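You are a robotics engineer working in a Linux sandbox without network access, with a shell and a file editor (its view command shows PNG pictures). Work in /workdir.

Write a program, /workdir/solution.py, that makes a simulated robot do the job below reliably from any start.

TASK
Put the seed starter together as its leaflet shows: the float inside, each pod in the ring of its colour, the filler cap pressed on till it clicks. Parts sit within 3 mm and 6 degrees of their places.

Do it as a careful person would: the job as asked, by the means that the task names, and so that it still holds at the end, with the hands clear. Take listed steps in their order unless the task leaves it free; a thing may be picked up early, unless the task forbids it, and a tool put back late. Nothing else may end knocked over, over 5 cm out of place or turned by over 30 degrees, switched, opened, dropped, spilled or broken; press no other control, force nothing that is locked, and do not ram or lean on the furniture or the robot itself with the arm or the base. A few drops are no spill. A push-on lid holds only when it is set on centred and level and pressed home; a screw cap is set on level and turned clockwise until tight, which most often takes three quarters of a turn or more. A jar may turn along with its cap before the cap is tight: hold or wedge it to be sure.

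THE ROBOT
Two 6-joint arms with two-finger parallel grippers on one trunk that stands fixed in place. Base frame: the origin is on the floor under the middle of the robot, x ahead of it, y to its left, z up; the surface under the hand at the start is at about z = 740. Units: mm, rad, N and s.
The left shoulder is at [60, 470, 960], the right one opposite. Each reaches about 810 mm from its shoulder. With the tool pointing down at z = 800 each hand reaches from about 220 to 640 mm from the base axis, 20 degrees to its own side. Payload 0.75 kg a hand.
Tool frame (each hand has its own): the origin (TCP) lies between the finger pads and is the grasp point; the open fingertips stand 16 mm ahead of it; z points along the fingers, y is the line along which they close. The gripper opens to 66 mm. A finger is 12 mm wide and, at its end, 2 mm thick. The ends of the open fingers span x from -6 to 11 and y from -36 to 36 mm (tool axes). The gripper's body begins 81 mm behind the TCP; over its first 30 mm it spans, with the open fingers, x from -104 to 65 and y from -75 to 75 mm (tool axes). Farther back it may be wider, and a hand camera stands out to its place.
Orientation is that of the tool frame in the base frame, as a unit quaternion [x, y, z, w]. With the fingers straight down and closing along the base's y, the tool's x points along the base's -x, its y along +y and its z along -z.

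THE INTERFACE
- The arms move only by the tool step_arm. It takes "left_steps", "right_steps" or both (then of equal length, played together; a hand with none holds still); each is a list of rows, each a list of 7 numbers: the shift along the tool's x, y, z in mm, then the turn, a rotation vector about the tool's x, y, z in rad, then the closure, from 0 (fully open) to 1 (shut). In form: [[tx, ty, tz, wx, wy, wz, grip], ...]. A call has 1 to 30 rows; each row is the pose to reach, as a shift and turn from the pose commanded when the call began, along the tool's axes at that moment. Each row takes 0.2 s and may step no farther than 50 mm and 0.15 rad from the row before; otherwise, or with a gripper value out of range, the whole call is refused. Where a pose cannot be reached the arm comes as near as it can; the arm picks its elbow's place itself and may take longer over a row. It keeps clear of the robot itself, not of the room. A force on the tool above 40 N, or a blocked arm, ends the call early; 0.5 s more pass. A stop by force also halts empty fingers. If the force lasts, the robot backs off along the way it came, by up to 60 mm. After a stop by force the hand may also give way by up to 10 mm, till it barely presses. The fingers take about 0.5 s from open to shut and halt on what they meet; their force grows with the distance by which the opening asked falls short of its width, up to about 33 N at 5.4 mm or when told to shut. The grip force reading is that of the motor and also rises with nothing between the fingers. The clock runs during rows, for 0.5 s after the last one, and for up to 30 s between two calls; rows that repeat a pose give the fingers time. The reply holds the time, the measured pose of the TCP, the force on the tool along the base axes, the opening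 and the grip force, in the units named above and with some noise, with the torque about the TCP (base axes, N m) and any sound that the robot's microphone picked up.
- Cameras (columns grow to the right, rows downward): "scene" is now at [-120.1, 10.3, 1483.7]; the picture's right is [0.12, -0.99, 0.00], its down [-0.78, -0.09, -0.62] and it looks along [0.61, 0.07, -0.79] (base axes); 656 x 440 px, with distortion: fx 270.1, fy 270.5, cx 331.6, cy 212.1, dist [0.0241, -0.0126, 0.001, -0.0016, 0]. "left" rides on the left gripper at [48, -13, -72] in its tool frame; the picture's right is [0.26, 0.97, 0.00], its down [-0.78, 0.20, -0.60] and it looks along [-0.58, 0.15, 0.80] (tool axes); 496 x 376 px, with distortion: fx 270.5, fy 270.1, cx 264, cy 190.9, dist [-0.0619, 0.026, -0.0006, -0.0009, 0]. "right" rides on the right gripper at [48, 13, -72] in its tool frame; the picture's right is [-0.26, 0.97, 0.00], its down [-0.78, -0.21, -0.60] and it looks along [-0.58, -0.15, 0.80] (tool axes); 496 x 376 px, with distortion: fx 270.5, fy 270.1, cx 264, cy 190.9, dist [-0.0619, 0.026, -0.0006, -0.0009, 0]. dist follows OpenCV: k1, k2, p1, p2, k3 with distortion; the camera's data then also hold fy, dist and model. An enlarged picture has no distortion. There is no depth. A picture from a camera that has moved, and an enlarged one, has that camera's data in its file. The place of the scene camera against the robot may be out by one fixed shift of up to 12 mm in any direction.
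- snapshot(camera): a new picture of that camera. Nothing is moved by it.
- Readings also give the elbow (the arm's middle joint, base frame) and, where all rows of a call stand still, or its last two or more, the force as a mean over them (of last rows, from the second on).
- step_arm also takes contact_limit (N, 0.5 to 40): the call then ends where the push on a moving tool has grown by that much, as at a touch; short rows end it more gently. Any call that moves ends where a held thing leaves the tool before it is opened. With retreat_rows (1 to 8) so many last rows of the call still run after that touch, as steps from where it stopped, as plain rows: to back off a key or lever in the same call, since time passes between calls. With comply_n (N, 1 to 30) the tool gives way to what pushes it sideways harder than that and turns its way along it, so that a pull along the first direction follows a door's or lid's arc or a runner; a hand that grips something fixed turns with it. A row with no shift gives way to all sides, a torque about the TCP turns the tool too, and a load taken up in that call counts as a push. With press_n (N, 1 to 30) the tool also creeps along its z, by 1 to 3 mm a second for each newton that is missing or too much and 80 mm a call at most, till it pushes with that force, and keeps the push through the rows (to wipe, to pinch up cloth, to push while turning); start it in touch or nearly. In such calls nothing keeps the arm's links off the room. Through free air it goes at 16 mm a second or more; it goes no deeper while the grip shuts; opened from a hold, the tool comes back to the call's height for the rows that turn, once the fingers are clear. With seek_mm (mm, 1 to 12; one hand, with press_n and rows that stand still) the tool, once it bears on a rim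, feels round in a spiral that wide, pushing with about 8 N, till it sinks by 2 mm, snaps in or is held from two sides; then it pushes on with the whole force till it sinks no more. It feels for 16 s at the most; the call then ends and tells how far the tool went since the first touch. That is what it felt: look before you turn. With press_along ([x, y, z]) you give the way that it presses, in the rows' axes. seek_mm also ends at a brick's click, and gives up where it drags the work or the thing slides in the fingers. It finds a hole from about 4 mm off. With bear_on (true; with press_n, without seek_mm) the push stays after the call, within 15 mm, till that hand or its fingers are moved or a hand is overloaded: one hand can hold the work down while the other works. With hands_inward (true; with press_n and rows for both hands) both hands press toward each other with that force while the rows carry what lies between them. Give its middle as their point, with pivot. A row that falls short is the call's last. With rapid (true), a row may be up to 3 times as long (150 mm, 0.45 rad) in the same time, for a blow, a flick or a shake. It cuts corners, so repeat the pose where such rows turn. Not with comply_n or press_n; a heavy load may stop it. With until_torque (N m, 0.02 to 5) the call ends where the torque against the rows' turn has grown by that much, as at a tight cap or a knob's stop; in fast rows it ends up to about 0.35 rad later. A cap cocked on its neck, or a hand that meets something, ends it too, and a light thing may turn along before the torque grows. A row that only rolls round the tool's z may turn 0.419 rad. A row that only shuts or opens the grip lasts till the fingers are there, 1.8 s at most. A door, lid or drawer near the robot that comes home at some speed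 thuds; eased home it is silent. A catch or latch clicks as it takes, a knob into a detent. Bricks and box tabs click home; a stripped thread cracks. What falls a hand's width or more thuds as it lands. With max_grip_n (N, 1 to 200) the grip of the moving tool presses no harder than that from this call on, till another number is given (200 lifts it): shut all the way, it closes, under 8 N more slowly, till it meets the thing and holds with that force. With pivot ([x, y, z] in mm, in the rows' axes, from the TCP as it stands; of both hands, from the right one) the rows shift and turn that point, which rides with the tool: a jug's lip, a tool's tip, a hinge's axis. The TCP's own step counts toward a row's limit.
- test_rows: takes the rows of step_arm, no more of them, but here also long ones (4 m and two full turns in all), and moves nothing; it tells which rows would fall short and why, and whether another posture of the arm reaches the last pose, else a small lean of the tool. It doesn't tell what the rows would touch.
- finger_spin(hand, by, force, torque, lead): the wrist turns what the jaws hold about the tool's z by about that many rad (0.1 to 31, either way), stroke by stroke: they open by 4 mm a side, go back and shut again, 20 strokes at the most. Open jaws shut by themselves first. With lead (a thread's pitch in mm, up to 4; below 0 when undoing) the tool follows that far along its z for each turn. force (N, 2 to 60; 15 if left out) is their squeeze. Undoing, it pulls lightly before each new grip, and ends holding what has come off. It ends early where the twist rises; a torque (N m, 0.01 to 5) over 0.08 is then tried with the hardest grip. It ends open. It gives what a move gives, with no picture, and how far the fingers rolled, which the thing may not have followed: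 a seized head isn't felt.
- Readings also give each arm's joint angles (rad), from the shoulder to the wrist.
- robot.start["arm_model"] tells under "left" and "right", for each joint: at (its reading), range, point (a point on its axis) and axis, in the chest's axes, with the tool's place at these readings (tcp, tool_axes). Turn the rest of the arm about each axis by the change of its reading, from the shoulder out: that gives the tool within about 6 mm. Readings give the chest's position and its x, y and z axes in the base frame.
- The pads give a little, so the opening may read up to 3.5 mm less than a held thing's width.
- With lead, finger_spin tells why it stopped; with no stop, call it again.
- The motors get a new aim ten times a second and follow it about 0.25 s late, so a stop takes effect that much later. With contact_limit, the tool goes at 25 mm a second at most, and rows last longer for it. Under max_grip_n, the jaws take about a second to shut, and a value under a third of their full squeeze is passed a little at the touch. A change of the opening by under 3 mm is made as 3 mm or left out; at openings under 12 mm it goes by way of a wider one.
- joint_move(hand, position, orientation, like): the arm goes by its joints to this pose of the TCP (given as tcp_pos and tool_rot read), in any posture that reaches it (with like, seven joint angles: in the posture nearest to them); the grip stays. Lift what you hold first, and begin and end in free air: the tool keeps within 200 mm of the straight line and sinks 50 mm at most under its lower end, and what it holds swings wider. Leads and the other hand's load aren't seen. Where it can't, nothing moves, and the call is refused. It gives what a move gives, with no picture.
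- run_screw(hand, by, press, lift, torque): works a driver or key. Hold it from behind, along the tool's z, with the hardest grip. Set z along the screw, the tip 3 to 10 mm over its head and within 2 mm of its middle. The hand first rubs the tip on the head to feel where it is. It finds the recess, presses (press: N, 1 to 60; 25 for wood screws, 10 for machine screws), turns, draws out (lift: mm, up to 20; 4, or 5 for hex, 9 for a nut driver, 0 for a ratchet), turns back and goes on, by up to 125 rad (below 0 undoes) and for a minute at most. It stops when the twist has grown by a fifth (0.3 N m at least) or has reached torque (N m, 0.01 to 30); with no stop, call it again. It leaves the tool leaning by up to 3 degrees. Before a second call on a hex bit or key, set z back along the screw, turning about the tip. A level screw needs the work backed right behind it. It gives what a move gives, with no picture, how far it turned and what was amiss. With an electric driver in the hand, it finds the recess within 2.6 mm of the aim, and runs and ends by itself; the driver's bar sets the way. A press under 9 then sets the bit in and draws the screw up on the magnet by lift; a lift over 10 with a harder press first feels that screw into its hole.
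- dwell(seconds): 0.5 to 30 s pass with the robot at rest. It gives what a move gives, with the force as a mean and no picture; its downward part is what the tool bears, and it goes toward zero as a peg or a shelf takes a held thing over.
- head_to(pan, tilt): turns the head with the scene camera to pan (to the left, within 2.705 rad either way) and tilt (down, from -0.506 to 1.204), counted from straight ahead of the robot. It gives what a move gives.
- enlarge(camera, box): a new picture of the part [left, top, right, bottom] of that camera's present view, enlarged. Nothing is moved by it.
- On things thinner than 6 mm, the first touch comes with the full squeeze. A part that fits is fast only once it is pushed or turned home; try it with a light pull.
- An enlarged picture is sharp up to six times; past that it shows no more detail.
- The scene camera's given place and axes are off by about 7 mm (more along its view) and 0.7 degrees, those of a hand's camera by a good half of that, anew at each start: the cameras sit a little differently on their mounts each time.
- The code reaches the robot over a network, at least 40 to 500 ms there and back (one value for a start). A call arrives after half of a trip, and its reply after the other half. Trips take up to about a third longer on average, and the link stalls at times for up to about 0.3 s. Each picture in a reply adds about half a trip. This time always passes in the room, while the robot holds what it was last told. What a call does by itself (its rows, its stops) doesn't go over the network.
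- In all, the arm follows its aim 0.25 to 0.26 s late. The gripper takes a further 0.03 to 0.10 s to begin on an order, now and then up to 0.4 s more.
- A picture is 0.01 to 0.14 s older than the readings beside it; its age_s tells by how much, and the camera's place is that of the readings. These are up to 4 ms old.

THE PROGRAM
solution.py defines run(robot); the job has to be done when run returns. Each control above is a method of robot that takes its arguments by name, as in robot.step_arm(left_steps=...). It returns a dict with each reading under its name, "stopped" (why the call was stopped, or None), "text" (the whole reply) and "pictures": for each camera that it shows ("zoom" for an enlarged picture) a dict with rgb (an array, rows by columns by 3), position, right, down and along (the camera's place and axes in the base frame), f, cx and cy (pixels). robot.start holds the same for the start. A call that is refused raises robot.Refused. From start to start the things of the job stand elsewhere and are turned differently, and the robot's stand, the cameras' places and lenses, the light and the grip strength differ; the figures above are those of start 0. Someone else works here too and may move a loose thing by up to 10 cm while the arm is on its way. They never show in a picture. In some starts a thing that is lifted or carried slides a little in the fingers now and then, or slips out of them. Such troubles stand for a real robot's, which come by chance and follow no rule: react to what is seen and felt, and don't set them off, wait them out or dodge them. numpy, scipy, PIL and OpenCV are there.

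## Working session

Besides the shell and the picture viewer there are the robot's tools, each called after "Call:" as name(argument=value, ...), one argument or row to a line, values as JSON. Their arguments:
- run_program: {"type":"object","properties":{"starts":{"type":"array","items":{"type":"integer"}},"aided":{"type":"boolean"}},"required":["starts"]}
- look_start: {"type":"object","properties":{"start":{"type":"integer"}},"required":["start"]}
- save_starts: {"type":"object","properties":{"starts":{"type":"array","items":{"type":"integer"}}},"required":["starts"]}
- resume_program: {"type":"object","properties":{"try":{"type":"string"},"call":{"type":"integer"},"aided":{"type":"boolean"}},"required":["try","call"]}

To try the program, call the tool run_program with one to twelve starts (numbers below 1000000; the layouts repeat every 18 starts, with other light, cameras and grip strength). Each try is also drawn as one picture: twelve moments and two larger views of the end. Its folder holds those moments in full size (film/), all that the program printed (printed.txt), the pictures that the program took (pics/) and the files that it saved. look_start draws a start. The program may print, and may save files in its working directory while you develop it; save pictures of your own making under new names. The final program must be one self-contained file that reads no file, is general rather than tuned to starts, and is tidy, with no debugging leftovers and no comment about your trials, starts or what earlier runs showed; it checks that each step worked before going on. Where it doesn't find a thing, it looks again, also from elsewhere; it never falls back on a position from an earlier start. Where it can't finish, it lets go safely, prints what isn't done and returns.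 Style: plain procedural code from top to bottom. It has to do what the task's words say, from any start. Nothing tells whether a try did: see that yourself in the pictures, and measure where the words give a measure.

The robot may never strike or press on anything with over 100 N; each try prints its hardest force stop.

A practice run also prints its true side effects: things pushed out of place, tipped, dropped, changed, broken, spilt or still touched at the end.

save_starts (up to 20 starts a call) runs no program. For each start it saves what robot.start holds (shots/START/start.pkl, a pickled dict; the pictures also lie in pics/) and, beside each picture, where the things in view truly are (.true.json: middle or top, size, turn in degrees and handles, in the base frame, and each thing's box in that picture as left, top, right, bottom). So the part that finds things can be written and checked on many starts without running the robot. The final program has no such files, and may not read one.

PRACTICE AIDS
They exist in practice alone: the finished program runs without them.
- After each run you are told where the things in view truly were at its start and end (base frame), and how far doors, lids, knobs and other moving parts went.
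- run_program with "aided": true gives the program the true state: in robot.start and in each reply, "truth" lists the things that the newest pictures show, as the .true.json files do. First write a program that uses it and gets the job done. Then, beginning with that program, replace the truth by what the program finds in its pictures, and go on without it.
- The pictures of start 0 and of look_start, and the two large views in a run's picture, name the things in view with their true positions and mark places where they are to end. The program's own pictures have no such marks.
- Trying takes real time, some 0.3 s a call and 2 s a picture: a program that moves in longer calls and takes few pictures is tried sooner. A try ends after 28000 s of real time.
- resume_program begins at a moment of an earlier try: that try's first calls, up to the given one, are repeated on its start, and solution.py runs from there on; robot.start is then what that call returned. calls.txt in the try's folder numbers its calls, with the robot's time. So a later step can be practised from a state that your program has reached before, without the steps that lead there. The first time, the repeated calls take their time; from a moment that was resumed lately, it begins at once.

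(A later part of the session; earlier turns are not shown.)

```bash
cd /workdir; cat src/70_moves.py
```

```text
# ---------------------------------------------------------------- moving clear of things

PINCH = np.array([3.5, 0, 12])  # where the fingertips meet a thing, in the tool's frame


def hand_points(gap):
    """Points all over a gripper, in the tool's frame."""
    along = np.linspace(0, 1, 7)[:, None, None, None]
    points = np.vstack([(piece + along * (piece[:, None] - piece)).reshape(-1, 3) for piece in gripper_pieces(gap)])
    cells = np.round(points / np.where(points[:, 2:] > -40, 4, 12))
    return points[np.unique(np.c_[cells, points[:, 2] > -40], axis=0, return_index=True)[1]]


def clearance(points, T, things):
    """How far points that ride with the tool at T stay from the things, the table and the robot's own plate."""
    points = apply(T, points)
    near = [thing for thing in things if norm(thing["T"][:2, 3] - T[:2, 3]) < (260 if thing["kind"] in ROUND else 400)]
    return min(distance(points, near), points[:, 2].min() - TABLE,
               np.maximum(points[:, 0] - 175, points[:, 2] - 836).min())


def raised(hand, T, height):
    """The pose lifted to a height, and drawn in toward the shoulder as far as the arm's reach needs."""
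    T = shifted(T, (0, 0, max(height - T[2, 3], 0)))
    inward = unit((SHOULDER[hand] - T[:3, 3]) * (1, 1, 0))
    return min((shifted(T, inward * way) for way in range(0, 240, 15)), key=lambda P: max(strain(hand, P), 0.98))


def travel(robot, hand, goal):
    """Takes the tool to a true pose, by the lowest way that keeps it and its load clear."""
    arm = ARM[hand]
    if norm(goal[:3, 3] - tool(hand)[:3, 3]) > 120:
        arm.update(shift=np.zeros(3), twist=np.eye(3))
    start, points, things = tool(hand), hand_points(arm["gap"]), known(arm["held"])
    if arm["held"]:
        points = np.vstack([points, apply(arm["hold"], skin(arm["held"]["kind"]))])
    ends = [(T[:3, 3], clearance(points, T, things)) for T in (start, goal)]
    routes = []
    for height in np.arange(min(start[2, 3], goal[2, 3]), 1160, 30):
        stations = [joints(hand, T)[0] for T in (start, raised(hand, start, height), raised(hand, goal, height), goal)]
        spare = 0
        for a, b in zip(stations, stations[1:]):
            for q in np.linspace(a, b, int(np.abs(b - a).max() / 0.04) + 2)[1:]:
                T = true_pose(hand, forward(hand, q))
                need = min(25, *[room - 2 + 0.3 * norm(T[:3, 3] - end) for end, room in ends])
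                spare = min(spare, clearance(points, T, things) - need)
        routes.append((spare, stations[1:]))
        if spare > -3:
            break
    spare, stations = max(routes, key=lambda route: route[0])
    note("travel", hand, goal[:3, 3], "height", height, "spare", spare, [round(room) for _, room in ends])  #D
    go_to_joints(robot, hand, stations)


def parked(hand):
    return np.abs(ARM[hand]["q"] - PARK).max() < 0.08


def park(robot, hand):
    if not parked(hand):
        travel(robot, hand, true_pose(hand, forward(hand, PARK)))


def vantages(hand, point, headings, leans, ways, up=0.0):
    """Tool poses from which its camera shows a point, so far up from the middle of its picture: (how far, pose)."""
    points, found = hand_points(66), []
    for heading, lean, way in product(headings, leans, ways):
        R = rz(heading) @ ry(-np.radians(lean)) @ np.diag([-1, 1, -1])
        T = pose(point, R) @ pose(-apply(ARM[hand]["mount"], (0, -up * way, way)))
        if strain(hand, T) < 0.9 and clearance(points, T, known(*in_hands())) > 30:
            found.append((way - lean, T))
    return [T for _, T in sorted(found, key=lambda option: option[0])]


def watch(robot, hand, point, busy):
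    """Brings a free hand to where its camera shows a point from the side, well off the busy points."""
    points, busy = hand_points(66), cKDTree(busy)
    for T in vantages(hand, point, [-np.sign(SHOULDER[hand][1]) * np.pi / 2], (10, 20, 30), range(170, 330, 20)):
        if busy.query(apply(T, points))[0].min() > 45:
            ARM[hand]["grip"] = 0.0
            return travel(robot, hand, T)


def look_over(robot, hand, point, leans=(0, 15, 30)):
    """Brings a free hand to where its camera shows the table round a point. Tells whether it could."""
    heading = np.arctan2(*(point - SHOULDER[hand])[1::-1])
    options = [T for T in vantages(hand, point, [heading], leans, range(260, 460, 30), 0.3) if T[2, 3] > TABLE + 160]
    if options:
        ARM[hand]["grip"] = 0.0
        travel(robot, hand, options[0])
    return bool(options)


# ---------------------------------------------------------------- looking from the hand


def locate(robot, hand):
    """Takes a picture with the hand's camera, and corrects the tool's pose by the known things in it."""
    view, held, T = hand_view(robot, hand), ARM[hand]["held"], tool(hand)
    centre, sigma = pose(apply(T, (0, 0, 20))), doubt(hand)
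    group, others = shapes(known(held), centre), shapes([held] if held else [])
    shift, turn = max(sigma[0], 2.5), np.radians(max(sigma[3], 0.8))
    results = []
    for search, rise, roll in ((0, 0, 0), (1, 0, 0), (0, 1.3, 0), (0, -1.3, 0), (1, 0, 1.3), (1, 0, -1.3), (1, 0, 2.6),
                               (1, 0, -2.6)):
        guess = nudged(centre, np.r_[0, 0, rise * shift, T[:3, 2] * roll * turn])
        found = fit(view, group, guess, sigma, others, search * 2.5 * np.hypot(shift, 300 * turn),
                    (min(2 * shift, 10), 5, 4, 3, 2, 2))
        surprise = norm(difference(found["T"], centre) / np.repeat([shift, turn], 3))
        results.append((found["share"] * found["strength"] * (1 - 0.01 * surprise ** 2), found))
        if found["share"] > 0.75 and found["count"] > 100 * len(results) ** 0.5 or found["visible"] < 30:
            break
    best = max(results, key=lambda result: result[0])[1]
    note("locate", len(results), sigma[2:4], difference(centre, best["T"]) / DEGREES, best["share"], best["count"])  #D
    view["score"] = best
    if best["share"] > 0.55 and best["count"] > 50:
        correct(hand, centre @ inv(best["T"]) @ T)
        ARM[hand]["seen at"] = shifted(ARM[hand]["read"], (0, 0, min(15 * sigma[0], 50)))
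        view["T"] = tool(hand) @ ARM[hand]["mount"]
    return view


def surplus(scores, share):
    """How many more edge points agree than a share of them."""
    return sum((score["share"] - share) * score["visible"] for score in scores)


def sighted(hand, motion, scores):
    """Corrects a tool's pose by what its camera showed, and learns from it if the fit was a clear one."""
    T = motion @ tool(hand)
    if sum(score["count"] for score in scores) > 100 and surplus(scores, 0.62) > 0:
        learn(hand, T)
    correct(hand, T)


def get_bearings(robot, hand):
    """Learns an arm's errors from well above the table, before it comes near anything."""
    large = [thing["T"][:3, 3] for thing in known() if thing["kind"] in ("tank", "deck", "tray", "lamp")]
    large.sort(key=lambda point: norm(point - SHOULDER[hand]))
    for point, leans in zip(large * 2, [(0, 10), (30, 20)] * 3):
        if ARM[hand]["sightings"] < 3 and look_over(robot, hand, point, leans):
            view = locate(robot, hand)
            sighted(hand, pose(), [view["score"]])
            keep_picture(view, hand)  #D
    park(robot, hand)
    if not ARM[hand]["sightings"]:
        raise Setback(f"the {hand} hand's camera does not show the things as it should")


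def motions(steps, centre):
    return [nudged(centre, step) @ inv(centre) for step in steps]


def look_at(robot, hand, thing):
    """Finds a standing thing and the tool against each other."""
    view = locate(robot, hand)
    parts = assembly() if thing["kind"] == "tank" else [thing]
    centre, rest = thing["T"], known(*parts)
    found = fit(view, shapes(parts, centre), centre, [3, 3, 2, 1, 1, 1], shapes(rest))
    if found["share"] < 0.6:
        found = max(found, fit(view, shapes(parts, centre), centre, [8, 8, 1, 0.5, 0.5, 3], shapes(rest), 12, WIDE),
                    key=lambda found: found["share"])
    sights = [(view, shapes(parts, centre), shapes(rest), (-1, 1), 3),
              (view, shapes(rest, centre), shapes(parts), (-1, 0), 3)]
    beliefs = [belief_of(doubt(hand), tool(hand), centre), belief_of([4, 4, 1, 0.5, 0.5, 2], centre, centre)]
    steps, _, scores = adjust(sights, centre, beliefs, [np.zeros(6), difference(found["T"], centre)], (2.5, 2, 1.5, 1.5))
    note("look_at", name_of(thing), *(steps / DEGREES), [(round(s["share"], 2), s["count"]) for s in scores])  #D
    keep_picture(view, hand)  #D
    if scores[0]["share"] < 0.45:
        raise Setback(f"the {name_of(thing)} is not where it was")
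    tool_motion, motion = motions(steps, centre)
    sighted(hand, tool_motion, scores)
    move_along(parts, motion)
    keep_picture(view, hand)  #D


# How far the parts that carry others may have moved unseen (3 x mm, 3 x degrees).
PLAY = dict(tank=[0.5, 0.5, 0.2, 0.1, 0.1, 0.2], deck=[1, 1, 0.3, 0.1, 0.1, 0.4], pod=[1, 1, 0.4, 0.7, 0.7, 0.1],
            post=[0.5, 0.5, 1, 0.6, 0.6, 1])


SLIDE = np.array([3, 1, 3, 2, 5, 2])  # how a held thing may slide and swing between the fingers


def slide_seen(view, thing, grip):
    """The step by which a held thing has slid or swung between the fingers, if their camera clearly shows one."""
    centre = thing["T"]
    sight, belief = (view, shapes([thing], centre), (), [1], np.inf), belief_of(SLIDE, grip, centre)
    results = []
    for guess in [None, *product((0,), (0, -5), (0, 8, -8, 16, -16)), *product((0,), (-10, -15, 5, 10), (0,)),
                  (0, 0, 25), (0, 0, -25), (-5, 0, 0), (5, 0, 0)]:
        along, rise, swing = guess or (0, 0, 0)
        start = nudged(grip, np.r_[grip[:3, 0] * along + (0, 0, rise), grip[:3, 1] * np.radians(swing)])
        steps, _, (score,) = adjust([sight], centre, [belief], [difference(start @ inv(grip) @ centre, centre)],
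                                    (5, 3, 2, 1.5, 1) if guess else (2, 1.5, 1))
        evidence = score["visible"] * (score["strength"] - 0.1) * (1 - 0.004 * steps[0] @ belief @ steps[0])
        if not guess or score["share"] > 0.5:
            results.append((evidence * (1 if guess else 1.5), steps[0]))
        if not guess and score["share"] > 0.7:
            break
    note("  slides", [round(r[0]) for r in results])  #D
    return max(results, key=lambda result: result[0])[1]


def layers(base):
    """The things that carry one another from the tank up to base, each with all that moves only as it does."""
    found, above = [], []
    while base:
        found.insert(0, [part for part in load_of(base) if not any(part is other for other in above)])
        base, above = base["on"], load_of(base)
    return found


def observe(robot, hand, thing, base):
    """Finds a part, held or just let go, the tool and the part's base against each other: from that hand, from the
    head, and from the other hand if it is watching."""
    arm, helper, groups = ARM[hand], OTHER[hand], layers(base)
    held = arm["held"] is thing
    scene = zoom(robot, (thing["T"][:3, 3] + one("tank")["T"][:3, 3] + (0, 0, 110)) / 2, 420)
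    if not refit_assembly(scene, 10):
        raise Setback("the tank is not where it was")
    by_tool, by_slide, by_helper, *by_play = np.eye(3 + len(groups))
    by_group = np.cumsum(by_play, axis=0)
    eyes = [(locate(robot, hand), by_tool), (scene, 0)]
    if not parked(helper):
        eyes.append((locate(robot, helper), by_helper))
    grip = tool(hand) @ pose(PINCH)
    if held:
        thing["T"] = nudged(thing["T"], slide_seen(eyes[0][0], thing, grip))
        arm["hold"] = inv(tool(hand)) @ thing["T"]
    centre = thing["T"]
    beliefs = [belief_of(doubt(hand), grip, centre),
               belief_of(0.6 * SLIDE, grip, centre) if held else belief_of([2, 2, 2, 3, 3, 2], centre, centre),
               belief_of(doubt(helper), tool(helper), centre),
               *[belief_of(PLAY[group[0]["kind"]], group[0]["T"], centre) for group in groups]]
    sights = [(view, shapes([thing], centre), shapes(known(thing)), held * by_tool + by_slide - eye_moves, widest)
              for (view, eye_moves), widest in zip(eyes, (2 if held else 6, 5, 8))]
    sights += [(view, shapes(group, centre), shapes(known(*group)), moves - eye_moves, widest)
               for group, moves in zip(groups, by_group) for (view, eye_moves), widest in zip(eyes, (3, 2, 4))]
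    steps, _, scores = adjust(sights, centre, beliefs, np.zeros((len(beliefs), 6)), WIDE)
    note("observe", *(steps[[0, 1, -1]] / DEGREES), [(round(s["share"], 2), s["count"]) for s in scores])  #D
    keep_picture(eyes[0][0], hand), keep_picture(scene)  #D
    bearings = [scores[len(eyes) + k::len(eyes)] for k in range(len(eyes))]
    if max(score["share"] * (score["count"] > 8) for score in scores[:len(eyes)]) < 0.4:
        raise Setback(f"the {name_of(thing)} is not seen where it should be")
    if surplus(bearings[0], 0.45) < -30:
        raise Setback(f"the {hand} hand's camera does not show the tank as it should")
    tool_motion, slide, helper_motion = motions(steps[:3], centre)
    thing["T"] = slide @ centre
    arm["hold"] = inv(tool(hand)) @ thing["T"]
    sighted(hand, tool_motion, bearings[0])
    if not parked(helper):
        sighted(helper, helper_motion, bearings[2])
        keep_picture(eyes[2][0], helper)  #D
    for group, motion in zip(groups, motions(by_group @ steps, centre)):
        move_along(group, motion)
    keep_picture(eyes[0][0], hand), keep_picture(scene)  #D
```

```bash
cd /workdir; cat src/80_job.py
```

```text
# ---------------------------------------------------------------- taking a part

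ANY_SIDE = range(-180, 180, 10)
BACK = 60  # how far behind a grasp the tool stops to look


def way(point, width, spare, sides, leans, force=200):
    """Where the fingers take a part, how wide it is there and how much wider they open, from which sides and
    how far leaning (degrees), and how hard (N)."""
    return dict(point=point, width=width, open=width + spare, sides=sides, leans=range(leans[0], leans[1] + 1, 5),
                force=force)


# The ways to take each part, the best first.
WAYS = {
    "tank": [way((-80.5, 0, 70), 9, 25, (-90, 90), (0, 35)), way((108, 0, 62), 47, 16, (0,), (0, 15))],
    "float": [way((0, 0, 82), 12, 22, ANY_SIDE, (0, 30))],
    "deck": [way((0, 0, 15), 13, 21, (-90, 90), (0, 25))],
    "cap": [way((0, 0, 9.5), 40, 18, ANY_SIDE, (0, 15))],
    "pod": [way((0, 0, 54.5), 44, 14, ANY_SIDE, (0, 40), 14)],
    "dome": [way((0, 0, 11), 43, 14, ANY_SIDE, (0, 30), 9)],
    "post": [way((0, 0, 145), 22, 22, (0,), (20, 45)), way((0, 0, 120), 22, 22, (0, 180), (40, 55)),
             way((0, 0, 145), 16, 22, (-90, 90), (20, 45))],
    "lamp": [way((50, 0, 11), 28, 20, (0,), (0, 30)), way((68, 0, 11), 28, 20, (0, 180), (0, 45))],
}


def grasp_of(how, side, lean):
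    """The tool's pose in a part's frame."""
    R = rz(np.radians(side)) @ ry(-np.radians(lean)) @ np.diag([-1, 1, -1])
    return pose(how["point"], R) @ pose(-PINCH)


def open_hand(how):
    """Points of the hand as it opens for a part, but for the very tips, which may go near the ground."""
    return np.minimum(hand_points(how["open"]), (np.inf, np.inf, 7))


def merit(hand, T, lift, points, things):
    """How good a tool pose is to come to, to leave and to lift from; below 0 it will not do."""
    effort = max(strain(hand, P) for P in (T, T @ pose((0, 0, -BACK)), shifted(T, (0, 0, lift))))
    if effort >= 1:
        return -effort
    room = min(clearance(points, T @ pose((0, 0, -back)), things) for back in (0, 25))
    return min(room - 2, 8) * (1 - 0.7 * effort ** 2) if room > 2 else room - 3


def plan(thing, place):
    """The best way to take a thing to a place, or None: the hand, the way, the tool's pose on the thing, and the
    place as it is turned."""
    kind, others = thing["kind"], known(thing)
    lifts = (0, 0) if kind == "tank" else (35, SEATS[kind]["depth"] + 25)
    options = []
    for how in WAYS[kind]:
        points = open_hand(how)
        for hand, lean in product(HANDS, how["leans"]):
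            grasps = [grasp_of(how, side, lean) for side in how["sides"]]
            taking = np.array([merit(hand, thing["T"] @ grasp, lifts[0], points, others) for grasp in grasps])
            if taking.max() < 0:
                continue
            leaving = np.array([merit(hand, place @ grasp, lifts[1], points, others) for grasp in grasps])
            a, b = (taking.argmax(), leaving.argmax()) if kind in ROUND else [np.minimum(taking, leaving).argmax()] * 2
            if min(taking[a], leaving[b]) > 0:
                options.append((min(taking[a], leaving[b]) * (1 - lean / 150) + 0.1 * (taking[a] + leaving[b]),
                                dict(hand=hand, how=how, grasp=grasps[a], place=place @ grasps[b] @ inv(grasps[a]))))
        if options:
            value, best = max(options, key=lambda option: option[0])
            note("plan", name_of(thing), thing["T"][:3, 3], value, best["hand"], WAYS[kind].index(how), np.degrees(np.pi - lean_of(best["grasp"])))  #D
            return best
    return None


def still_holds(hand):
    width = ARM[hand]["how"]["width"]
    return ARM[hand]["gap"] > width - max(4.5, 0.2 * width)


def take(robot, thing, hand, how, grasp, goal=None):
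    """Goes to a thing, looks at it from near by, and shuts the fingers on it."""
    arm = ARM[hand]
    arm.update(how=how, grip=1 - how["open"] / 66)
    travel(robot, hand, thing["T"] @ grasp @ pose((0, 0, -BACK)))
    look_at(robot, hand, thing)
    glide(robot, hand, thing["T"] @ grasp @ pose((0, 0, -25)))
    look_at(robot, hand, thing)
    settle(robot, hand, thing["T"] @ grasp @ pose((0, 0, -25)), PINCH, [2.5, 2.5, 5, 2, 2, 2], 3)
    glide(robot, hand, thing["T"] @ grasp, 10)
    for _ in range(3):
        look_at(robot, hand, thing)
        way_left = norm(difference(thing["T"] @ grasp, tool(hand))[:3])
        settle(robot, hand, thing["T"] @ grasp, PINCH, [1.5, 1.5, 1.3, 1.5, 1.5, 1.5], 5)
        if way_left < 6:
            break
    thing["handled"] = True
    set_jaws(robot, hand, 0, how["force"])
    note("shut", name_of(thing), arm["gap"], DEV["log"][-1][2][hand + "_gripper_force"])  #D
    if not still_holds(hand) or arm["gap"] > how["width"] + 4:
        raise Setback(f"the fingers missed the {name_of(thing)}")
    hold = inv(tool(hand)) @ thing["T"]
    arm.update(held=thing, hold=shifted(hold, (0, -apply(hold, how["point"])[1], 0)), goal=goal, origin=thing["T"],
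               tries=0)
    keep_picture(hand_view(robot, hand), hand)  #D


def lift(robot, hand, height):
    """Lifts the held thing straight up, and checks that it came along."""
    glide(robot, hand, shifted(tool(hand), (0, 0, height)), 12)
    if not still_holds(hand):
        raise Setback(f"the {name_of(ARM[hand]['held'])} slipped out of the fingers")


def release(robot, hand):
    """Opens the fingers and draws the hand back."""
    arm = ARM[hand]
    arm["held"] = None
    set_jaws(robot, hand, min(arm["gap"] + 16, 66))
    glide(robot, hand, tool(hand) @ pose((0, 0, -BACK)), 15)


# ---------------------------------------------------------------- setting a part in its place


def misfit(thing, place):
    """How far the leading point of a part is from its place: sideways and upward in mm, and turned in degrees."""
    tip, relative = pose(SEATS[thing["kind"]]["tip"]), inv(place) @ thing["T"]
    step = difference(relative @ tip, tip)
    return norm(step[:2]), step[2], np.degrees(lean_of(relative) if thing["kind"] in ROUND else norm(step[3:]))


def height_over(thing, place):
    return misfit(thing, place)[1]


def aim(hand, place, height):
    """The tool's pose that holds its part at a height over a place."""
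    return place @ pose((0, 0, height)) @ inv(ARM[hand]["hold"])


# For each part: how high over its seat it may first touch something and where it begins to enter, how finely it is
# lined up there (3 x mm, 3 x degrees), the point that leads, and how hard it is pushed home (N).
SEATS = {
    "float": dict(depth=16, entry=16, leeway=[1.0, 1.0, 2.5, 1.5, 1.5, 3], tip=(0, 0, 0), push=3),
    "deck": dict(depth=31, entry=8, leeway=[0.9, 0.9, 2.5, 0.8, 0.8, 0.35], tip=(0, 0, 0), push=5),
    "cap": dict(depth=11, entry=11, leeway=[0.9, 0.9, 2.5, 2.5, 2.5, 3], tip=(0, 0, 0), push=2),
    "pod": dict(depth=46, entry=46, leeway=[2.0, 2.0, 3.0, 2.5, 2.5, 3], tip=(0, 0, 10), push=3),
    "dome": dict(depth=18, entry=8, leeway=[1.0, 1.0, 2.5, 2.5, 2.5, 3], tip=(0, 0, 0), push=3),
    "post": dict(depth=37, entry=37, leeway=[0.9, 0.9, 2.5, 0.8, 0.8, 1.5], tip=(0, 0, 0), push=2),
    "lamp": dict(depth=26, entry=26, leeway=[0.8, 0.8, 2.5, 1.0, 1.0, 1.0], tip=(104, 0, 0), push=3),
}


def line_up(robot, hand, base, spot):
    """Brings the held part to just over its entry, till the cameras show it in line with its seat."""
    arm = ARM[hand]
    seat = SEATS[arm["held"]["kind"]]
    height, leeway = seat["entry"] + 5, np.array(seat["leeway"])
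    for attempt in range(6):
        goal, tip = aim(hand, base["T"] @ spot, height), apply(arm["hold"], seat["tip"])
        if norm(difference(goal, tool(hand)) / DEGREES) > 5:
            glide(robot, hand, goal, 10)
        settle(robot, hand, goal, tip, leeway, 5)
        observe(robot, hand, arm["held"], base)
        miss = difference(aim(hand, base["T"] @ spot, height) @ pose(tip), tool(hand) @ pose(tip)) / DEGREES
        note("lined", miss)  #D
        if max(norm(miss[:2]) / leeway[0], *np.abs(miss[2:] / leeway[2:])) < (1.4 if attempt < 3 else 2.5):
            return
    raise Setback(f"the {name_of(arm['held'])} cannot be lined up with its seat")


def wiggle(robot, hand, place, radius, push):
    """Rubs the held part round on what it rests on, pressing lightly."""
    arm = ARM[hand]
    height = max(height_over(arm["held"], place) - 1, 0)
    turns = np.linspace(0, 4 * np.pi, 18)
    sizes = radius * np.minimum(1, np.minimum(turns + 0.5, 4 * np.pi - turns) / 2)
    path = [joints(hand, shifted(aim(hand, place, height), (r * np.cos(a), r * np.sin(a), 0)))[0]
            for a, r in zip(turns, sizes)]
    follow(robot, hand, path, push, apply(arm["hold"], SEATS[arm["held"]["kind"]]["tip"]))


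def best_turn(hand, place):
    """A place for the held part, turned so that the hand has the most room there: (merit, place)."""
    thing = ARM[hand]["held"]
    kind, points = thing["kind"], open_hand(ARM[hand]["how"])
    turned = [place @ pose(R=rz(turn)) for turn in np.radians(ANY_SIDE if kind in ROUND else [0])]
    merits = [merit(hand, aim(hand, T, 0), SEATS[kind]["depth"] + 25, points, known(thing)) for T in turned]
    return max(zip(merits, turned), key=lambda option: option[0] - 0.2 * norm(difference(option[1], place)[3:]))


def come_over(robot, hand, base, spot):
    """Carries the held part over its seat, and sees how it lies in the hand. Gives the spot, turned to suit that."""
    arm = ARM[hand]
    thing, kind = arm["held"], arm["held"]["kind"]
    height = SEATS[kind]["depth"] + 25
    if kind in ("post", "lamp"):
        place = base["T"] @ spot
        busy = np.vstack([skin(kind), apply(inv(arm["hold"]), open_hand(arm["how"]))])
        busy = np.vstack([apply(place, busy) + (0, 0, rise) for rise in (0, 30, 60)])
        watch(robot, OTHER[hand], apply(place, np.add(SEATS[kind]["tip"], (0, 0, SEATS[kind]["entry"]))), busy)
    travel(robot, hand, aim(hand, base["T"] @ spot, height))
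    observe(robot, hand, thing, base)
    if merit(hand, aim(hand, base["T"] @ spot, 0), height, open_hand(arm["how"]), known(thing)) < -2:
        value, place = best_turn(hand, base["T"] @ spot)
        note("turned anew", value)  #D
        if value < -2 and kind != "post":
            arm["tries"] = np.inf
            raise Setback(f"the {name_of(thing)} lies badly in the hand")
        spot = inv(base["T"]) @ place
        travel(robot, hand, aim(hand, place, height))
        observe(robot, hand, thing, base)
    return spot


def enter(robot, hand, base, spot):
    """Lowers the held part through the mouth of its seat. Where it catches, it is rubbed round and tried anew."""
    thing = ARM[hand]["held"]
    kind = thing["kind"]
    entry, depth = SEATS[kind]["entry"], SEATS[kind]["depth"]
    if depth > entry + 5:
        glide(robot, hand, aim(hand, base["T"] @ spot, depth + 4), 10)
    for offset in ((0, 0), (0, 0), (0, 1.5), (0, -1.5), (1.5, 0), (-1.5, 0)):
        near = spot @ pose((*offset, 0))
        line_up(robot, hand, base, near)
        glide(robot, hand, aim(hand, base["T"] @ near, max(entry - (6 if kind == "lamp" else 9), 0)), 4, push=0)
        note("enter", misfit(thing, base["T"] @ spot), ARM[hand]["force"])  #D
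        if kind != "lamp" and height_over(thing, base["T"] @ spot) > max(entry - 5, 4):
            wiggle(robot, hand, base["T"] @ spot, 2.5, 4)
            note("wiggled", misfit(thing, base["T"] @ spot), ARM[hand]["force"])  #D
        if not parked(OTHER[hand]):
            observe(robot, hand, thing, base)
            note("entered", misfit(thing, base["T"] @ spot))  #D
        aside, height, _ = misfit(thing, base["T"] @ spot)
        if height < entry - (2.5 if kind == "lamp" else 4) and aside < 6:
            return
        lift(robot, hand, entry + 7 - height)
    raise Setback(f"the {name_of(thing)} does not go in")


def lower_home(robot, hand, base, spot):
    """Lowers the held part to the bottom of its seat, till the cameras show it there."""
    arm = ARM[hand]
    thing, seat = arm["held"], SEATS[arm["held"]["kind"]]
    glide(robot, hand, aim(hand, base["T"] @ spot, 0), 7, push=seat["push"], tip=apply(arm["hold"], seat["tip"]))
    for attempt in range(3):
        note("down", misfit(thing, base["T"] @ spot), arm["force"])  #D
        observe(robot, hand, thing, base)
        aside, height, turn = misfit(thing, base["T"] @ spot)
        note("seen", aside, height, turn)  #D
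        if aside < 3.5 and height < (9 if thing["kind"] == "cap" else 2.5):
            break
        if attempt == 2 and (aside > 4 or height > 6):
            raise Setback(f"the {name_of(thing)} does not go home")
        wiggle(robot, hand, base["T"] @ spot, 2, seat["push"] + 2)
    follow(robot, hand, [arm["q"]] * 2, 0)


def put_in(robot, hand):
    """Sets the held part in its place, lets go, and checks that it sits there."""
    arm = ARM[hand]
    thing, (base, spot) = arm["held"], arm["goal"]
    arm["tries"] += 1
    spot = come_over(robot, hand, base, spot)
    arm["clicked"] = False
    enter(robot, hand, base, spot)
    thing["shape"] = shape_of(thing["kind"], thing["colour"], seated=True)
    lower_home(robot, hand, base, spot)
    release(robot, hand)
    if thing["kind"] != "cap":
        thing["T"] = base["T"] @ spot
    observe(robot, hand, thing, base)
    if thing["kind"] == "cap" and not arm["clicked"] and misfit(thing, base["T"] @ spot)[0] < 3:
        press_home(robot, hand, thing)
        thing["T"] = base["T"] @ spot if arm["clicked"] else thing["T"]
        observe(robot, hand, thing, base)
    aside, height, turn = misfit(thing, base["T"] @ spot)
    step = difference(inv(base["T"] @ spot) @ thing["T"], pose())
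    note("left", aside, height, turn, step / DEGREES)  #D
    if not arm["clicked"] if thing["kind"] == "cap" else aside > 3 or height > 2.8 or turn > 5.5:
        raise Setback(f"the {name_of(thing)} does not sit right")
    thing["on"] = base
    if thing["kind"] != "lamp":
        thing["T"] = base["T"] @ spot @ nudged(pose(), step * (1, 1, 0, 0, 0, 1) * (thing["kind"] != "dome"))


def press_home(robot, hand, cap):
    """Presses on the middle of the cap with shut fingers, harder and harder, till it clicks."""
    arm, tip = ARM[hand], (4.2, 0, 17.7)
    set_jaws(robot, hand, 0, 15)
    touch = pose(apply(cap["T"], (0, 0, 18)), tool(hand)[:3, :3]) @ pose(np.negative(tip))
    glide(robot, hand, shifted(touch, (0, 0, 8)), 10)
    settle(robot, hand, shifted(touch, (0, 0, 8)), tip, [1.5, 1.5, 3, 3, 3, 5], 4)
    glide(robot, hand, shifted(touch, (0, 0, -2)), 4, push=3, tip=tip)
    for force in (8, 12, 16, 20, 24, 28):
        if not arm["clicked"]:
            follow(robot, hand, [joints(hand, shifted(touch, (0, 0, -2)))[0]] * 2, force, tip)
            note("press", force, difference(tool(hand), touch) / DEGREES, arm["force"], arm["clicked"])  #D
    glide(robot, hand, shifted(touch, (0, 0, 50)), 12)
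    set_jaws(robot, hand, 50)


def free_spots(thing, near, keep_out=None):
    """Upright poses for a thing on the table, with room all round and off the given points; the nearest first."""
    body = skin(thing["kind"])
    spots = [pose((x, y, TABLE), rz(yaw_of(near))) for x in range(280, 660, 20) for y in range(-460, 480, 20)]
    for spot in sorted(spots, key=lambda T: norm(T[:3, 3] - near[:3, 3])):
        if distance(apply(spot, body), known(thing)) > 28 and apply(spot, body)[:, 0].min() > 220 \
                and (keep_out is None or distance(keep_out, [dict(thing, T=spot)]) > 45):
            yield spot


def set_down(robot, hand, place):
    """Stands the held thing on the table."""
    travel(robot, hand, aim(hand, place, 30))
    locate(robot, hand)
    glide(robot, hand, aim(hand, place, 6), 10)
    settle(robot, hand, aim(hand, place, 6), PINCH, [3, 3, 2, 2, 2, 9], 3)
    glide(robot, hand, aim(hand, place, -1), 5, push=0)
    release(robot, hand)


def put_back(robot, hand):
    """Stands the held part on the table near where it was taken from."""
    thing = ARM[hand]["held"]
    thing["shape"] = shape_of(thing["kind"], thing["colour"])
    for spot in free_spots(thing, ARM[hand]["origin"]):
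        value, place = best_turn(hand, spot)
        if value > 0:
            return set_down(robot, hand, place)
    raise Setback(f"there is no room to put the {name_of(thing)} back")


def carry(robot, thing, hand, how, grasp, place):
    take(robot, thing, hand, how, grasp)
    lift(robot, hand, 30)
    set_down(robot, hand, place)


def set_aside(robot, thing, keep_out):
    """Stands a thing on a free spot of the table, off the given points."""
    for spot in free_spots(thing, thing["T"], keep_out):
        planned = plan(thing, spot)
        if planned:
            return carry(robot, thing, **planned)
    raise Setback(f"there is no room to set the {name_of(thing)} aside")


WORKPLACE = pose((310, 14, TABLE))  # where both arms reach all of the tank


def draw_tank_near(robot):
    """Slides the tank to the workplace, or first takes a part out of its way."""
    tank = one("tank")
    step = difference(WORKPLACE, tank["T"])
    swept = np.vstack([apply(nudged(tank["T"], step * s), skin("tank")) for s in np.linspace(0, 1, 12)])
    for thing in known(*assembly()):
        if thing["kind"] in ROUND and distance(swept, [thing]) < 14:
            return set_aside(robot, thing, swept)
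    planned = plan(tank, WORKPLACE)
    if not planned:
        raise Setback("the tank cannot be drawn near")
    hand = planned["hand"]
    take(robot, tank, hand, planned["how"], planned["grasp"])
    before, parts = tank["T"], assembly()[1:]
    try:
        glide(robot, hand, shifted(aim(hand, WORKPLACE, 0), (0, 0, 1)), 12, push=0)
        release(robot, hand)
    finally:
        tank["T"] = pose((*tank["T"][:2, 3], before[2, 3]), rz(yaw_of(tank["T"]) - yaw_of(before)) @ before[:3, :3])
        move_along(parts, tank["T"] @ inv(before))


def fit_next(robot, kind):
    """Takes a part of a kind and sets it in its place. The far places come first, as the hand leans over the rest."""
    options = [(thing, base, place) for thing in known() if thing["kind"] == kind and not thing["on"]
               for base, place in places(thing)]
    options.sort(key=lambda option: norm(option[0]["T"][:2, 3] - SHOULDER["right"][:2]) / 10
                 - norm(option[2][:2, 3] - SHOULDER["right"][:2]))
    for thing, base, place in options:
        planned = plan(thing, place)
        if planned:
            spot = inv(base["T"]) @ planned.pop("place")
            take(robot, thing, goal=(base, spot), **planned)
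            lift(robot, planned["hand"], 35)
            return put_in(robot, planned["hand"])
    if options and norm(difference(one("tank")["T"], WORKPLACE) / DEGREES) > 12:
        return draw_tank_near(robot)
    raise Setback(f"no {kind} can be taken to its place")


ORDER = ("float", "deck", "cap", "pod", "dome", "post", "lamp")


def undone():
    return [thing for kind in ORDER for thing in THINGS if thing["kind"] == kind and not thing["on"]]


def next_step(robot):
    for hand in HANDS:
        arm = ARM[hand]
        if arm["held"]:
            again = arm["goal"] and (arm["tries"] < 2 or arm["held"]["kind"] == "post")
            return put_in(robot, hand) if again else put_back(robot, hand)
    for hand in HANDS:
        if not ARM[hand]["sightings"]:
            get_bearings(robot, hand)
    if not one("deck")["on"] and norm(difference(one("tank")["T"], WORKPLACE) / DEGREES) > 20:
        return draw_tank_near(robot)
    fit_next(robot, undone()[0]["kind"])


def recover(robot, hand):
    """Frees a hand after a setback. A part that it still holds stays in it."""
    arm = ARM[hand]
    thing = arm["held"]
    if arm["stopped"]:
        take_command(robot, hand)
    if thing and not still_holds(hand):
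        thing.update(T=None, shape=shape_of(thing["kind"], thing["colour"]))
        arm["held"] = None
    if arm["held"] and thing["kind"] != "tank":
        if not parked(hand):
            lift(robot, hand, SEATS[thing["kind"]]["depth"] + 10)
    elif arm["grip"] == 1:
        set_jaws(robot, hand, min(arm["gap"] + 16, 66))
        arm["held"] = None


def run(robot):
    begin(robot)
    first_survey(robot)
    setbacks, fresh = 0, True
    while setbacks < 8:
        try:
            if not fresh:
                for hand in HANDS:
                    recover(robot, hand)
                for hand in HANDS:
                    park(robot, hand)
                survey(robot)
            fresh = False
            if not undone():
                break
            note("=====", undone()[0]["kind"])  #D
            next_step(robot)
        except (Setback, robot.Refused) as trouble:
            setbacks += 1
            note("SETBACK", trouble)  #D
            print(f"Setback: {trouble}")
    print("Not done: " + ", ".join(name_of(thing) for thing in undone()) if undone() else "Done.")
```

```bash
cd /workdir; cat dev/hooks.py dev/lib.py dev/show.py dev/relook.py dev/brief.sh dev/build.sh dev/resume.py; cat /tmp/sub.py
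```

```text
# ---- development hooks
import pickle, time, traceback
np.set_printoptions(suppress=True, precision=2, linewidth=220)
DEV = dict(log=[], clock=0.0, t0=time.time(), n=0)


def short(x):
    if isinstance(x, (float, np.floating)):
        return f"{x:.2f}"
    if isinstance(x, np.ndarray):
        return "[" + " ".join(f"{v:.1f}" for v in x.ravel()) + "]"
    if isinstance(x, (list, tuple)):
        return "(" + " ".join(str(short(v)) for v in x) + ")"
    return x


def note(*a):
    print(f"[{len(DEV['log'])} {DEV['clock']:.0f}s]", *[short(x) for x in a], flush=True, file=DEV["file"])


def keep_picture(view, hand=None):
    """Remembers the state beside a picture, so that it can be drawn afterwards."""
    call = max(k for k, (n, a, r) in enumerate(DEV["log"]) if a.get("camera") == (hand or "scene"))
    DEV["views"][call] = dict(T=tool(hand) @ ARM[hand]["mount"] if hand else view["T"], hand=hand,
                              things=[(t["kind"], t["colour"], t["T"].copy(), t["shape"]) for t in known()],
                              arm={h: dict(ARM[h], held=bool(ARM[h]["held"]), goal=None, backdrop=0) for h in HANDS})


class Logged:
    def __init__(self, robot):
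        self.robot, self.start, self.Refused = robot, robot.start, robot.Refused

    def __getattr__(self, name):
        def call(**k):
            r = getattr(self.robot, name)(**k)
            DEV["clock"] = r.get("clock", DEV["clock"])
            DEV["log"].append((name, k, dict(r, pictures={c: {a: b for a, b in p.items() if a != "rgb"} for c, p in r["pictures"].items()})))
            if name not in ("snapshot", "enlarge"):
                ex = [x for x in r["text"].split("\n") if not x.startswith(("clock", "left_", "right_", "chest", "head", "left joints", "right joints", "stops so"))]
                if ex or r["stopped"]:
                    note("!!", name, r["stopped"], ex)
            return r
        return call


_undone = undone


def undone():
    limit = DEV.get("limit", {})
    return [t for t in _undone() if sum(1 for o in THINGS if o["kind"] == t["kind"] and o["on"]) < limit.get(t["kind"], 9)]


_survey = survey


def survey(robot, *a, **k):
    result = _survey(robot, *a, **k)
    DEV.setdefault("states", {})[DEV.get("base", 0) + len(DEV["log"])] = pickle.dumps(dict(
        things=[dict(t, shape=None) for t in THINGS if 0] or [(t["kind"], t["colour"], t["T"], [o is t["on"] for o in THINGS],
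                 {a: b for a, b in t.items() if a not in ("kind", "colour", "T", "on", "shape")}) for t in THINGS],
        arm={h: dict(ARM[h], backdrop=0, held=None, goal=None) for h in HANDS},
        scene=dict(SCENE, whole=dict(SCENE["whole"], image=SCENE["whole"]["image"].shape, maps={}))))
    note("state", DEV.get("base", 0) + len(DEV["log"]))
    return result


def resume(base, text):
    import base64
    global begin, first_survey
    state = pickle.loads(base64.b64decode(text))
    DEV["base"] = base

    def begin(robot):
        ARM.update(state["arm"])
        SCENE.update(state["scene"])
        SCENE["whole"]["image"] = np.zeros(SCENE["whole"]["image"], np.float32)
        take_in(robot.start)

    def first_survey(robot):
        THINGS[:] = [dict(rest, kind=k, colour=c, T=T, on=None, shape=shape_of(k, c, any(on))) for k, c, T, on, rest in state["things"]]
        for t, s in zip(THINGS, state["things"]):
            t["on"] = THINGS[s[3].index(True)] if any(s[3]) else None


_shape_of = shape_of


def shape_of(*a, **k):
    shape = _shape_of(*a, **k)
    shape[0]["args"] = a, k
    return shape


def _remember(name):
    plain = globals()[name]

    def wrapped(robot, hand, *things):
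        index = lambda t: next((i for i, o in enumerate(THINGS) if o is t), None)
        DEV.setdefault("looks", []).append(pickle.dumps(dict(name=name, call=len(DEV["log"]), hand=hand, args=[index(t) for t in things],
            things=[dict(t, shape=t["shape"][0]["args"], on=index(t["on"])) for t in THINGS],
            arm={h: dict(ARM[h], backdrop=0, held=index(ARM[h]["held"]), goal=ARM[h].get("goal") and (index(ARM[h]["goal"][0]), ARM[h]["goal"][1])) for h in HANDS},
            scene=dict(SCENE, whole=dict(SCENE["whole"], image=SCENE["whole"]["image"].shape, maps={})))))
        return plain(robot, hand, *things)
    globals()[name] = wrapped


_remember("observe"), _remember("look_at")
_run = run


def run(robot):
    DEV.update(log=[], views={}, t0=time.time(), file=open("notes.txt", "w") if not DEV.get("replay") else None)
    c0 = time.process_time()
    try:
        _run(Logged(robot))
    except Exception:
        print(traceback.format_exc())
    note("real", time.time() - DEV["t0"], "cpu", time.process_time() - c0)
    DEV.get("replay") or pickle.dump((dict(robot.start, pictures={}), DEV["log"]), open("log.pkl", "wb"))
    DEV.get("replay") or pickle.dump(dict(DEV["views"], moves=DEV.get("moves"), states=DEV.get("states"), looks=DEV.get("looks")), open("views.pkl", "wb"))
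import glob,sys,pickle,json
sys.path.insert(0,'/workdir/dev')
from util import pics,rect
for _f in sorted(glob.glob('/workdir/src/*.py')):
    exec(compile(open(_f).read(),_f,'exec'))
def note(*a):print(*[round(x,2) if isinstance(x,float) else x for x in a])
def keep_picture(*a):pass
DEV={}
np.set_printoptions(suppress=True,precision=2,linewidth=200)
def draw(view,items,others=(),scale=2,terms=True):
    im=cv2.resize(np.clip(view['image'][...,::-1],0,255).astype(np.uint8),None,fx=scale,fy=scale,interpolation=cv2.INTER_CUBIC)
    if view['cover'] is not None:
        c,_=cv2.findContours(cv2.resize(view['cover'],None,fx=scale,fy=scale,interpolation=cv2.INTER_NEAREST),cv2.RETR_LIST,cv2.CHAIN_APPROX_SIMPLE)
        cv2.drawContours(im,c,-1,(255,0,255),1)
    for k,(shape,T) in enumerate(items):
        e=edges_in_view(view,[(shape,pose())],T,list(others)+[x for j,x in enumerate(items) if j!=k])
        if len(e[0])<2:continue
        px,n=edge_pixels(view,T,e);o,s=match_edges(view,px,n,e[3],1)
        for p,a,b in zip(px,o,s):
            cv2.circle(im,tuple(np.round((p+0.5)*scale*16-8).astype(int)),14,(0,255,0) if abs(a)<1.2 and b>0.2 else (0,0,255),-1,cv2.LINE_AA,4)
    return im
def sheet(ims,nc,out='/workdir/pics/a.png',width=1600):
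    H=max(i.shape[0] for i in ims);W=max(i.shape[1] for i in ims);nr=(len(ims)+nc-1)//nc
    M=np.zeros((H*nr,W*nc,3),np.uint8)
    for k,i in enumerate(ims):M[k//nc*H:k//nc*H+i.shape[0],k%nc*W:k%nc*W+i.shape[1]]=i
    if M.shape[1]>width:M=cv2.resize(M,None,fx=width/M.shape[1],fy=width/M.shape[1],interpolation=cv2.INTER_AREA)
    cv2.imwrite(out,M)
from scipy.spatial import cKDTree
def dims(maker,par,free,obs,spreads=(6,4,3,2,1.5,1,1),psig=3.0):
    """obs: list of dict(views,T,sigma,others)"""
    par=dict(par);par0=dict(par)
    for spread in spreads:
        n=len(free);H=np.zeros((n+6*len(obs),)*2);g=np.zeros(len(H));S=maker(**par)
        SP=[maker(**{**par,k:par[k]+0.02}) for k in free];tot=0;ok=0
        for j,o in enumerate(obs):
            o.setdefault('prior',o['T'].copy())
            for v in o['views']:
                e=edges_in_view(v,[(S,pose())],o['T'],o.get('others',()))
                if len(e[0])<5:continue
                off,w,J=edge_terms(v,o['T'],e,spread);w=np.minimum(w/0.4,1)**2;px,nr=edge_pixels(v,o['T'],e)
                A=np.zeros((len(off),len(H)));A[:,n+6*j:n+6*j+6]=J
                for i,s in enumerate(SP):
                    e2=edges_in_view(v,[(s,pose())],o['T'],o.get('others',()))
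                    d,k=cKDTree(e2[0]).query(e[0])
                    A[:,i]=np.sum((project(v,apply(o['T'],e2[0][k]))-px)*nr,1)/0.02*(d<0.15)
                w=w/(1+(off/(0.9*spread))**2)**2*0.3
                H+=A.T@(A*w[:,None]);g+=A.T@(w*off);tot+=len(off);ok+=(np.abs(off)<1.2).sum()
            b=1/(np.array(o['sigma'])*np.r_[1,1,1,[np.pi/180]*3])**2
            s=slice(n+6*j,n+6*j+6);H[s,s]+=np.diag(b);g[s]+=b*difference(o['prior'],o['T'])
        H[:n,:n]+=np.eye(n)/psig**2;g[:n]+=np.array([par0[k]-par[k] for k in free])/psig**2
        x=np.linalg.solve(H,g)
        for i,k in enumerate(free):par[k]+=x[i]
        for j,o in enumerate(obs):o['T']=nudged(o['T'],x[n+6*j:n+6*j+6])
    sd=np.sqrt(np.diag(np.linalg.inv(H)))
    print(f'{ok}/{tot}',' '.join(f'{k}={par[k]:.2f}({sd[i]:.2f})' for i,k in enumerate(free)))
    return par
def crop(view,shape,T,im,scale=2,m=25):
    e=edges_in_view(view,[(shape,pose())],T);px=project(view,apply(T,e[0]))*scale
    a=np.maximum(px.min(0)-m,0).astype(int);b=(px.max(0)+m).astype(int)
    c=im[a[1]:b[1],a[0]:b[0]];f=min(530/c.shape[1],440/c.shape[0])
    return cv2.resize(c,None,fx=f,fy=f,interpolation=cv2.INTER_AREA if f<1 else cv2.INTER_CUBIC)
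import inspect
def defaults(f):return {k:v.default for k,v in inspect.signature(f).parameters.items()}
DEG=np.array([1,1,1,57.3,57.3,57.3])
def load_log(run):
    st,L=pickle.load(open(f'/workdir/runs/{run}/log.pkl','rb'))
    F=[f for f in sorted(glob.glob(f'/workdir/runs/{run}/pics/*.png'),key=lambda f:int(f.split('/')[-1].split('_')[0]))]
    n=sum(len(x[2]['pictures']) for x in L);F=F[len(F)-n:]
    for x in L:
        for p in x[2]['pictures'].values():p['file']=F.pop(0)
    return st,L
def with_rgb(r):
    return dict(r,pictures={c:dict(p,rgb=cv2.imread(p['file'])[...,::-1].copy()) for c,p in r['pictures'].items()})
class Done(BaseException):pass
class Replay:
    class Refused(Exception):pass
    def __init__(s,run,stop=None):s.start,s.L=load_log(run);s.i=0;s.stop=stop
    def __getattr__(s,name):
        def call(**k):
            if s.i>=len(s.L) or s.i==s.stop:raise Done()
            n,a,r=s.L[s.i]
            if n!=name or a.get('camera')!=k.get('camera'):print('replay diverged at',s.i,n,name);raise Done()
            s.i+=1;return with_rgb(r)
        return call

def kept(run,call):
    """The view of a call, with the state that the program had then."""
    st,L=load_log(run);V=pickle.load(open(f'/workdir/runs/{run}/views.pkl','rb'))
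    v=make_view(list(with_rgb(L[call][2])['pictures'].values())[0])
    if call not in V:return v,[]
    k=V[call];v['T']=k['T'];ARM.update({h:{**dict(errors=np.zeros(18),base=pose(),tip=pose(),how=dict(width=a.get('width'))),**a} for h,a in k['arm'].items()});cover_arms(v,k['hand'])
    return v,[(t[3] if len(t)>3 else shape_of(t[0],t[1]),t[2]) for t in k['things']]
def looks(run):
    return [pickle.loads(x) for x in pickle.load(open(f'/workdir/runs/{run}/views.pkl','rb'))['looks']]
_LOGS={}
def restore(run,s):
    """Sets the program's state to what it was before a look; gives a robot that replays from there."""
    import copy;s=copy.deepcopy(s)
    THINGS[:]=[dict(t,shape=shape_of(*t['shape'][0],**t['shape'][1])) for t in s['things']]
    for t in THINGS:t['on']=None if t['on'] is None else THINGS[t['on']]
    for h,a in s['arm'].items():ARM[h]=dict(a,held=None if a['held'] is None else THINGS[a['held']],goal=a['goal'] and (THINGS[a['goal'][0]],a['goal'][1]))
    SCENE.update(s['scene']);SCENE['whole']['image']=np.zeros(SCENE['whole']['image'],np.float32)
    if run not in _LOGS:_LOGS[run]=Replay(run)
    r=_LOGS[run];r.i=s['call'];DEV['log']=r.L
    return r,s['hand'],[THINGS[i] for i in s['args']]
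# show.py run call [call...]  (call = one less than the number in the notes)
exec(open('/workdir/dev/lib.py').read())
run=sys.argv[1];ims=[];raw='raw' in sys.argv
for c in [a for a in sys.argv[2:] if a!='raw']:
    v,items=kept(run,int(c));im=draw(v,[] if raw else items,scale=2)
    im=cv2.resize(im,(800,int(800*im.shape[0]/im.shape[1])),interpolation=cv2.INTER_AREA)
    cv2.putText(im,c,(5,25),0,0.8,(0,255,255),2);ims.append(im)
sheet(ims,2 if len(ims)<5 else 3,width=1800)
# relook.py RUN kinds : replays the observes with the present code
exec(open('/workdir/dev/lib.py').read())
run=sys.argv[1];kinds=sys.argv[2].split(',');N=[]
def note(*a):N.append(a)
line='';last=None
for s in looks(run):
    if s['name']!='observe':continue
    r,hand,(thing,base)=restore(run,s)
    if thing['kind'] not in kinds:continue
    held=ARM[hand]['held'] is thing;h0=ARM[hand]['hold'];N.clear();G=pose(PINCH)
    spot=ARM[hand]['goal'][1]
    if not held and thing['kind']!='cap':thing['T']=base['T']@spot
    if s['args'][0]!=last:line+=f"\n{thing['kind']}@{s['call']}";last=s['args'][0]
    try:observe(r,hand,thing,base);e=''
    except Setback as x:e=' !'+str(x)[:30]
    except Done:continue
    sc=[n for n in N if n[0]=='observe']
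    sc=sc[0][-1] if sc else [(0,0)]*4
    if held:
        M=inv(G)@ARM[hand]['hold']@inv(h0)@G;d=np.r_[M[:3,3],np.degrees(rotvec(M[:3,:3]))]
        line+=' %.2f/%.2f'%(sc[0][0],sc[2+(not parked(OTHER[hand]))][0])+(' ['+' '.join('%.0f'%x for x in d)+']' if np.abs(d).max()>1.5 else '')+e
    else:line+=' R%.2f(%.1f %.1f %.1f)'%(sc[0][0],*misfit(thing,base['T']@spot))+e
print(run,line)
#!/bin/bash
# brief.sh RUN : one line per part
for d in /workdir/runs/$1*; do echo "== $(basename $d)"; python3 - $d/notes.txt <<'PY'
import sys,re
out=[];cur=None
for l in open(sys.argv[1]):
    m=re.match(r'\[(\d+) (\d+)s\] (.*)',l)
    if not m:continue
    n,t,r=m.groups();w=r.split()
    if w[0]=='=====':cur=[f'{w[1]}@{n}'];out.append(cur)
    elif cur is None:continue
    elif w[0]=='lined':cur.append('l')
    elif w[0]=='wiggled':cur.append('W')
    elif w[0]=='seen':cur.append('s')
    elif w[0]=='press':cur.append('p')
    elif w[0]=='left':cur.append('(%.1f %.1f %.1f)'%tuple(map(float,w[1:4])))
    elif w[0] in('SETBACK','!!','lost','turned'):cur.append(f'\n   [{n}] {r[:200]}\n   ')
    elif w[0]=='real':cur.append(f'\n{t}s {r}')
print(' | '.join(c[0]+' '+''.join(c[1:]) for c in out))
PY
done
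#!/bin/bash
# build.sh [python line]  -> development build ; build.sh final -> clean build
cd /workdir
if [ "$1" = final ]; then cat src/*.py | grep -v '#D$' > solution.py; else (cat src/*.py dev/hooks.py; echo "$1") > solution.py; fi
python3 -m py_compile solution.py && rm -rf __pycache__
# resume.py RUN STATE [python line] -> builds a solution.py that starts from a saved state
import sys,pickle,base64,subprocess
S=pickle.load(open(f'/workdir/runs/{sys.argv[1]}/views.pkl','rb'))['states']
n=int(sys.argv[2]);assert n in S,list(S)
subprocess.run(['/workdir/dev/build.sh',f'resume({n},{base64.b64encode(S[n])!r})\n'+(sys.argv[3] if len(sys.argv)>3 else '')])
print('resume at call',n)
def sub(f,a,b,n=1):
    f='/workdir/'+(f if '/' in f else 'src/'+f)
    s=open(f).read()
    assert a in s,(f,a)
    open(f,'w').write(s.replace(a,b) if n==0 else s.replace(a,b,n))
def between(f,a,b,new):
    f='/workdir/'+(f if '/' in f else 'src/'+f)
    s=open(f).read();i=s.index(a);j=s.index(b,i) if b else len(s)
    open(f,'w').write(s[:i]+new+s[j:])
```

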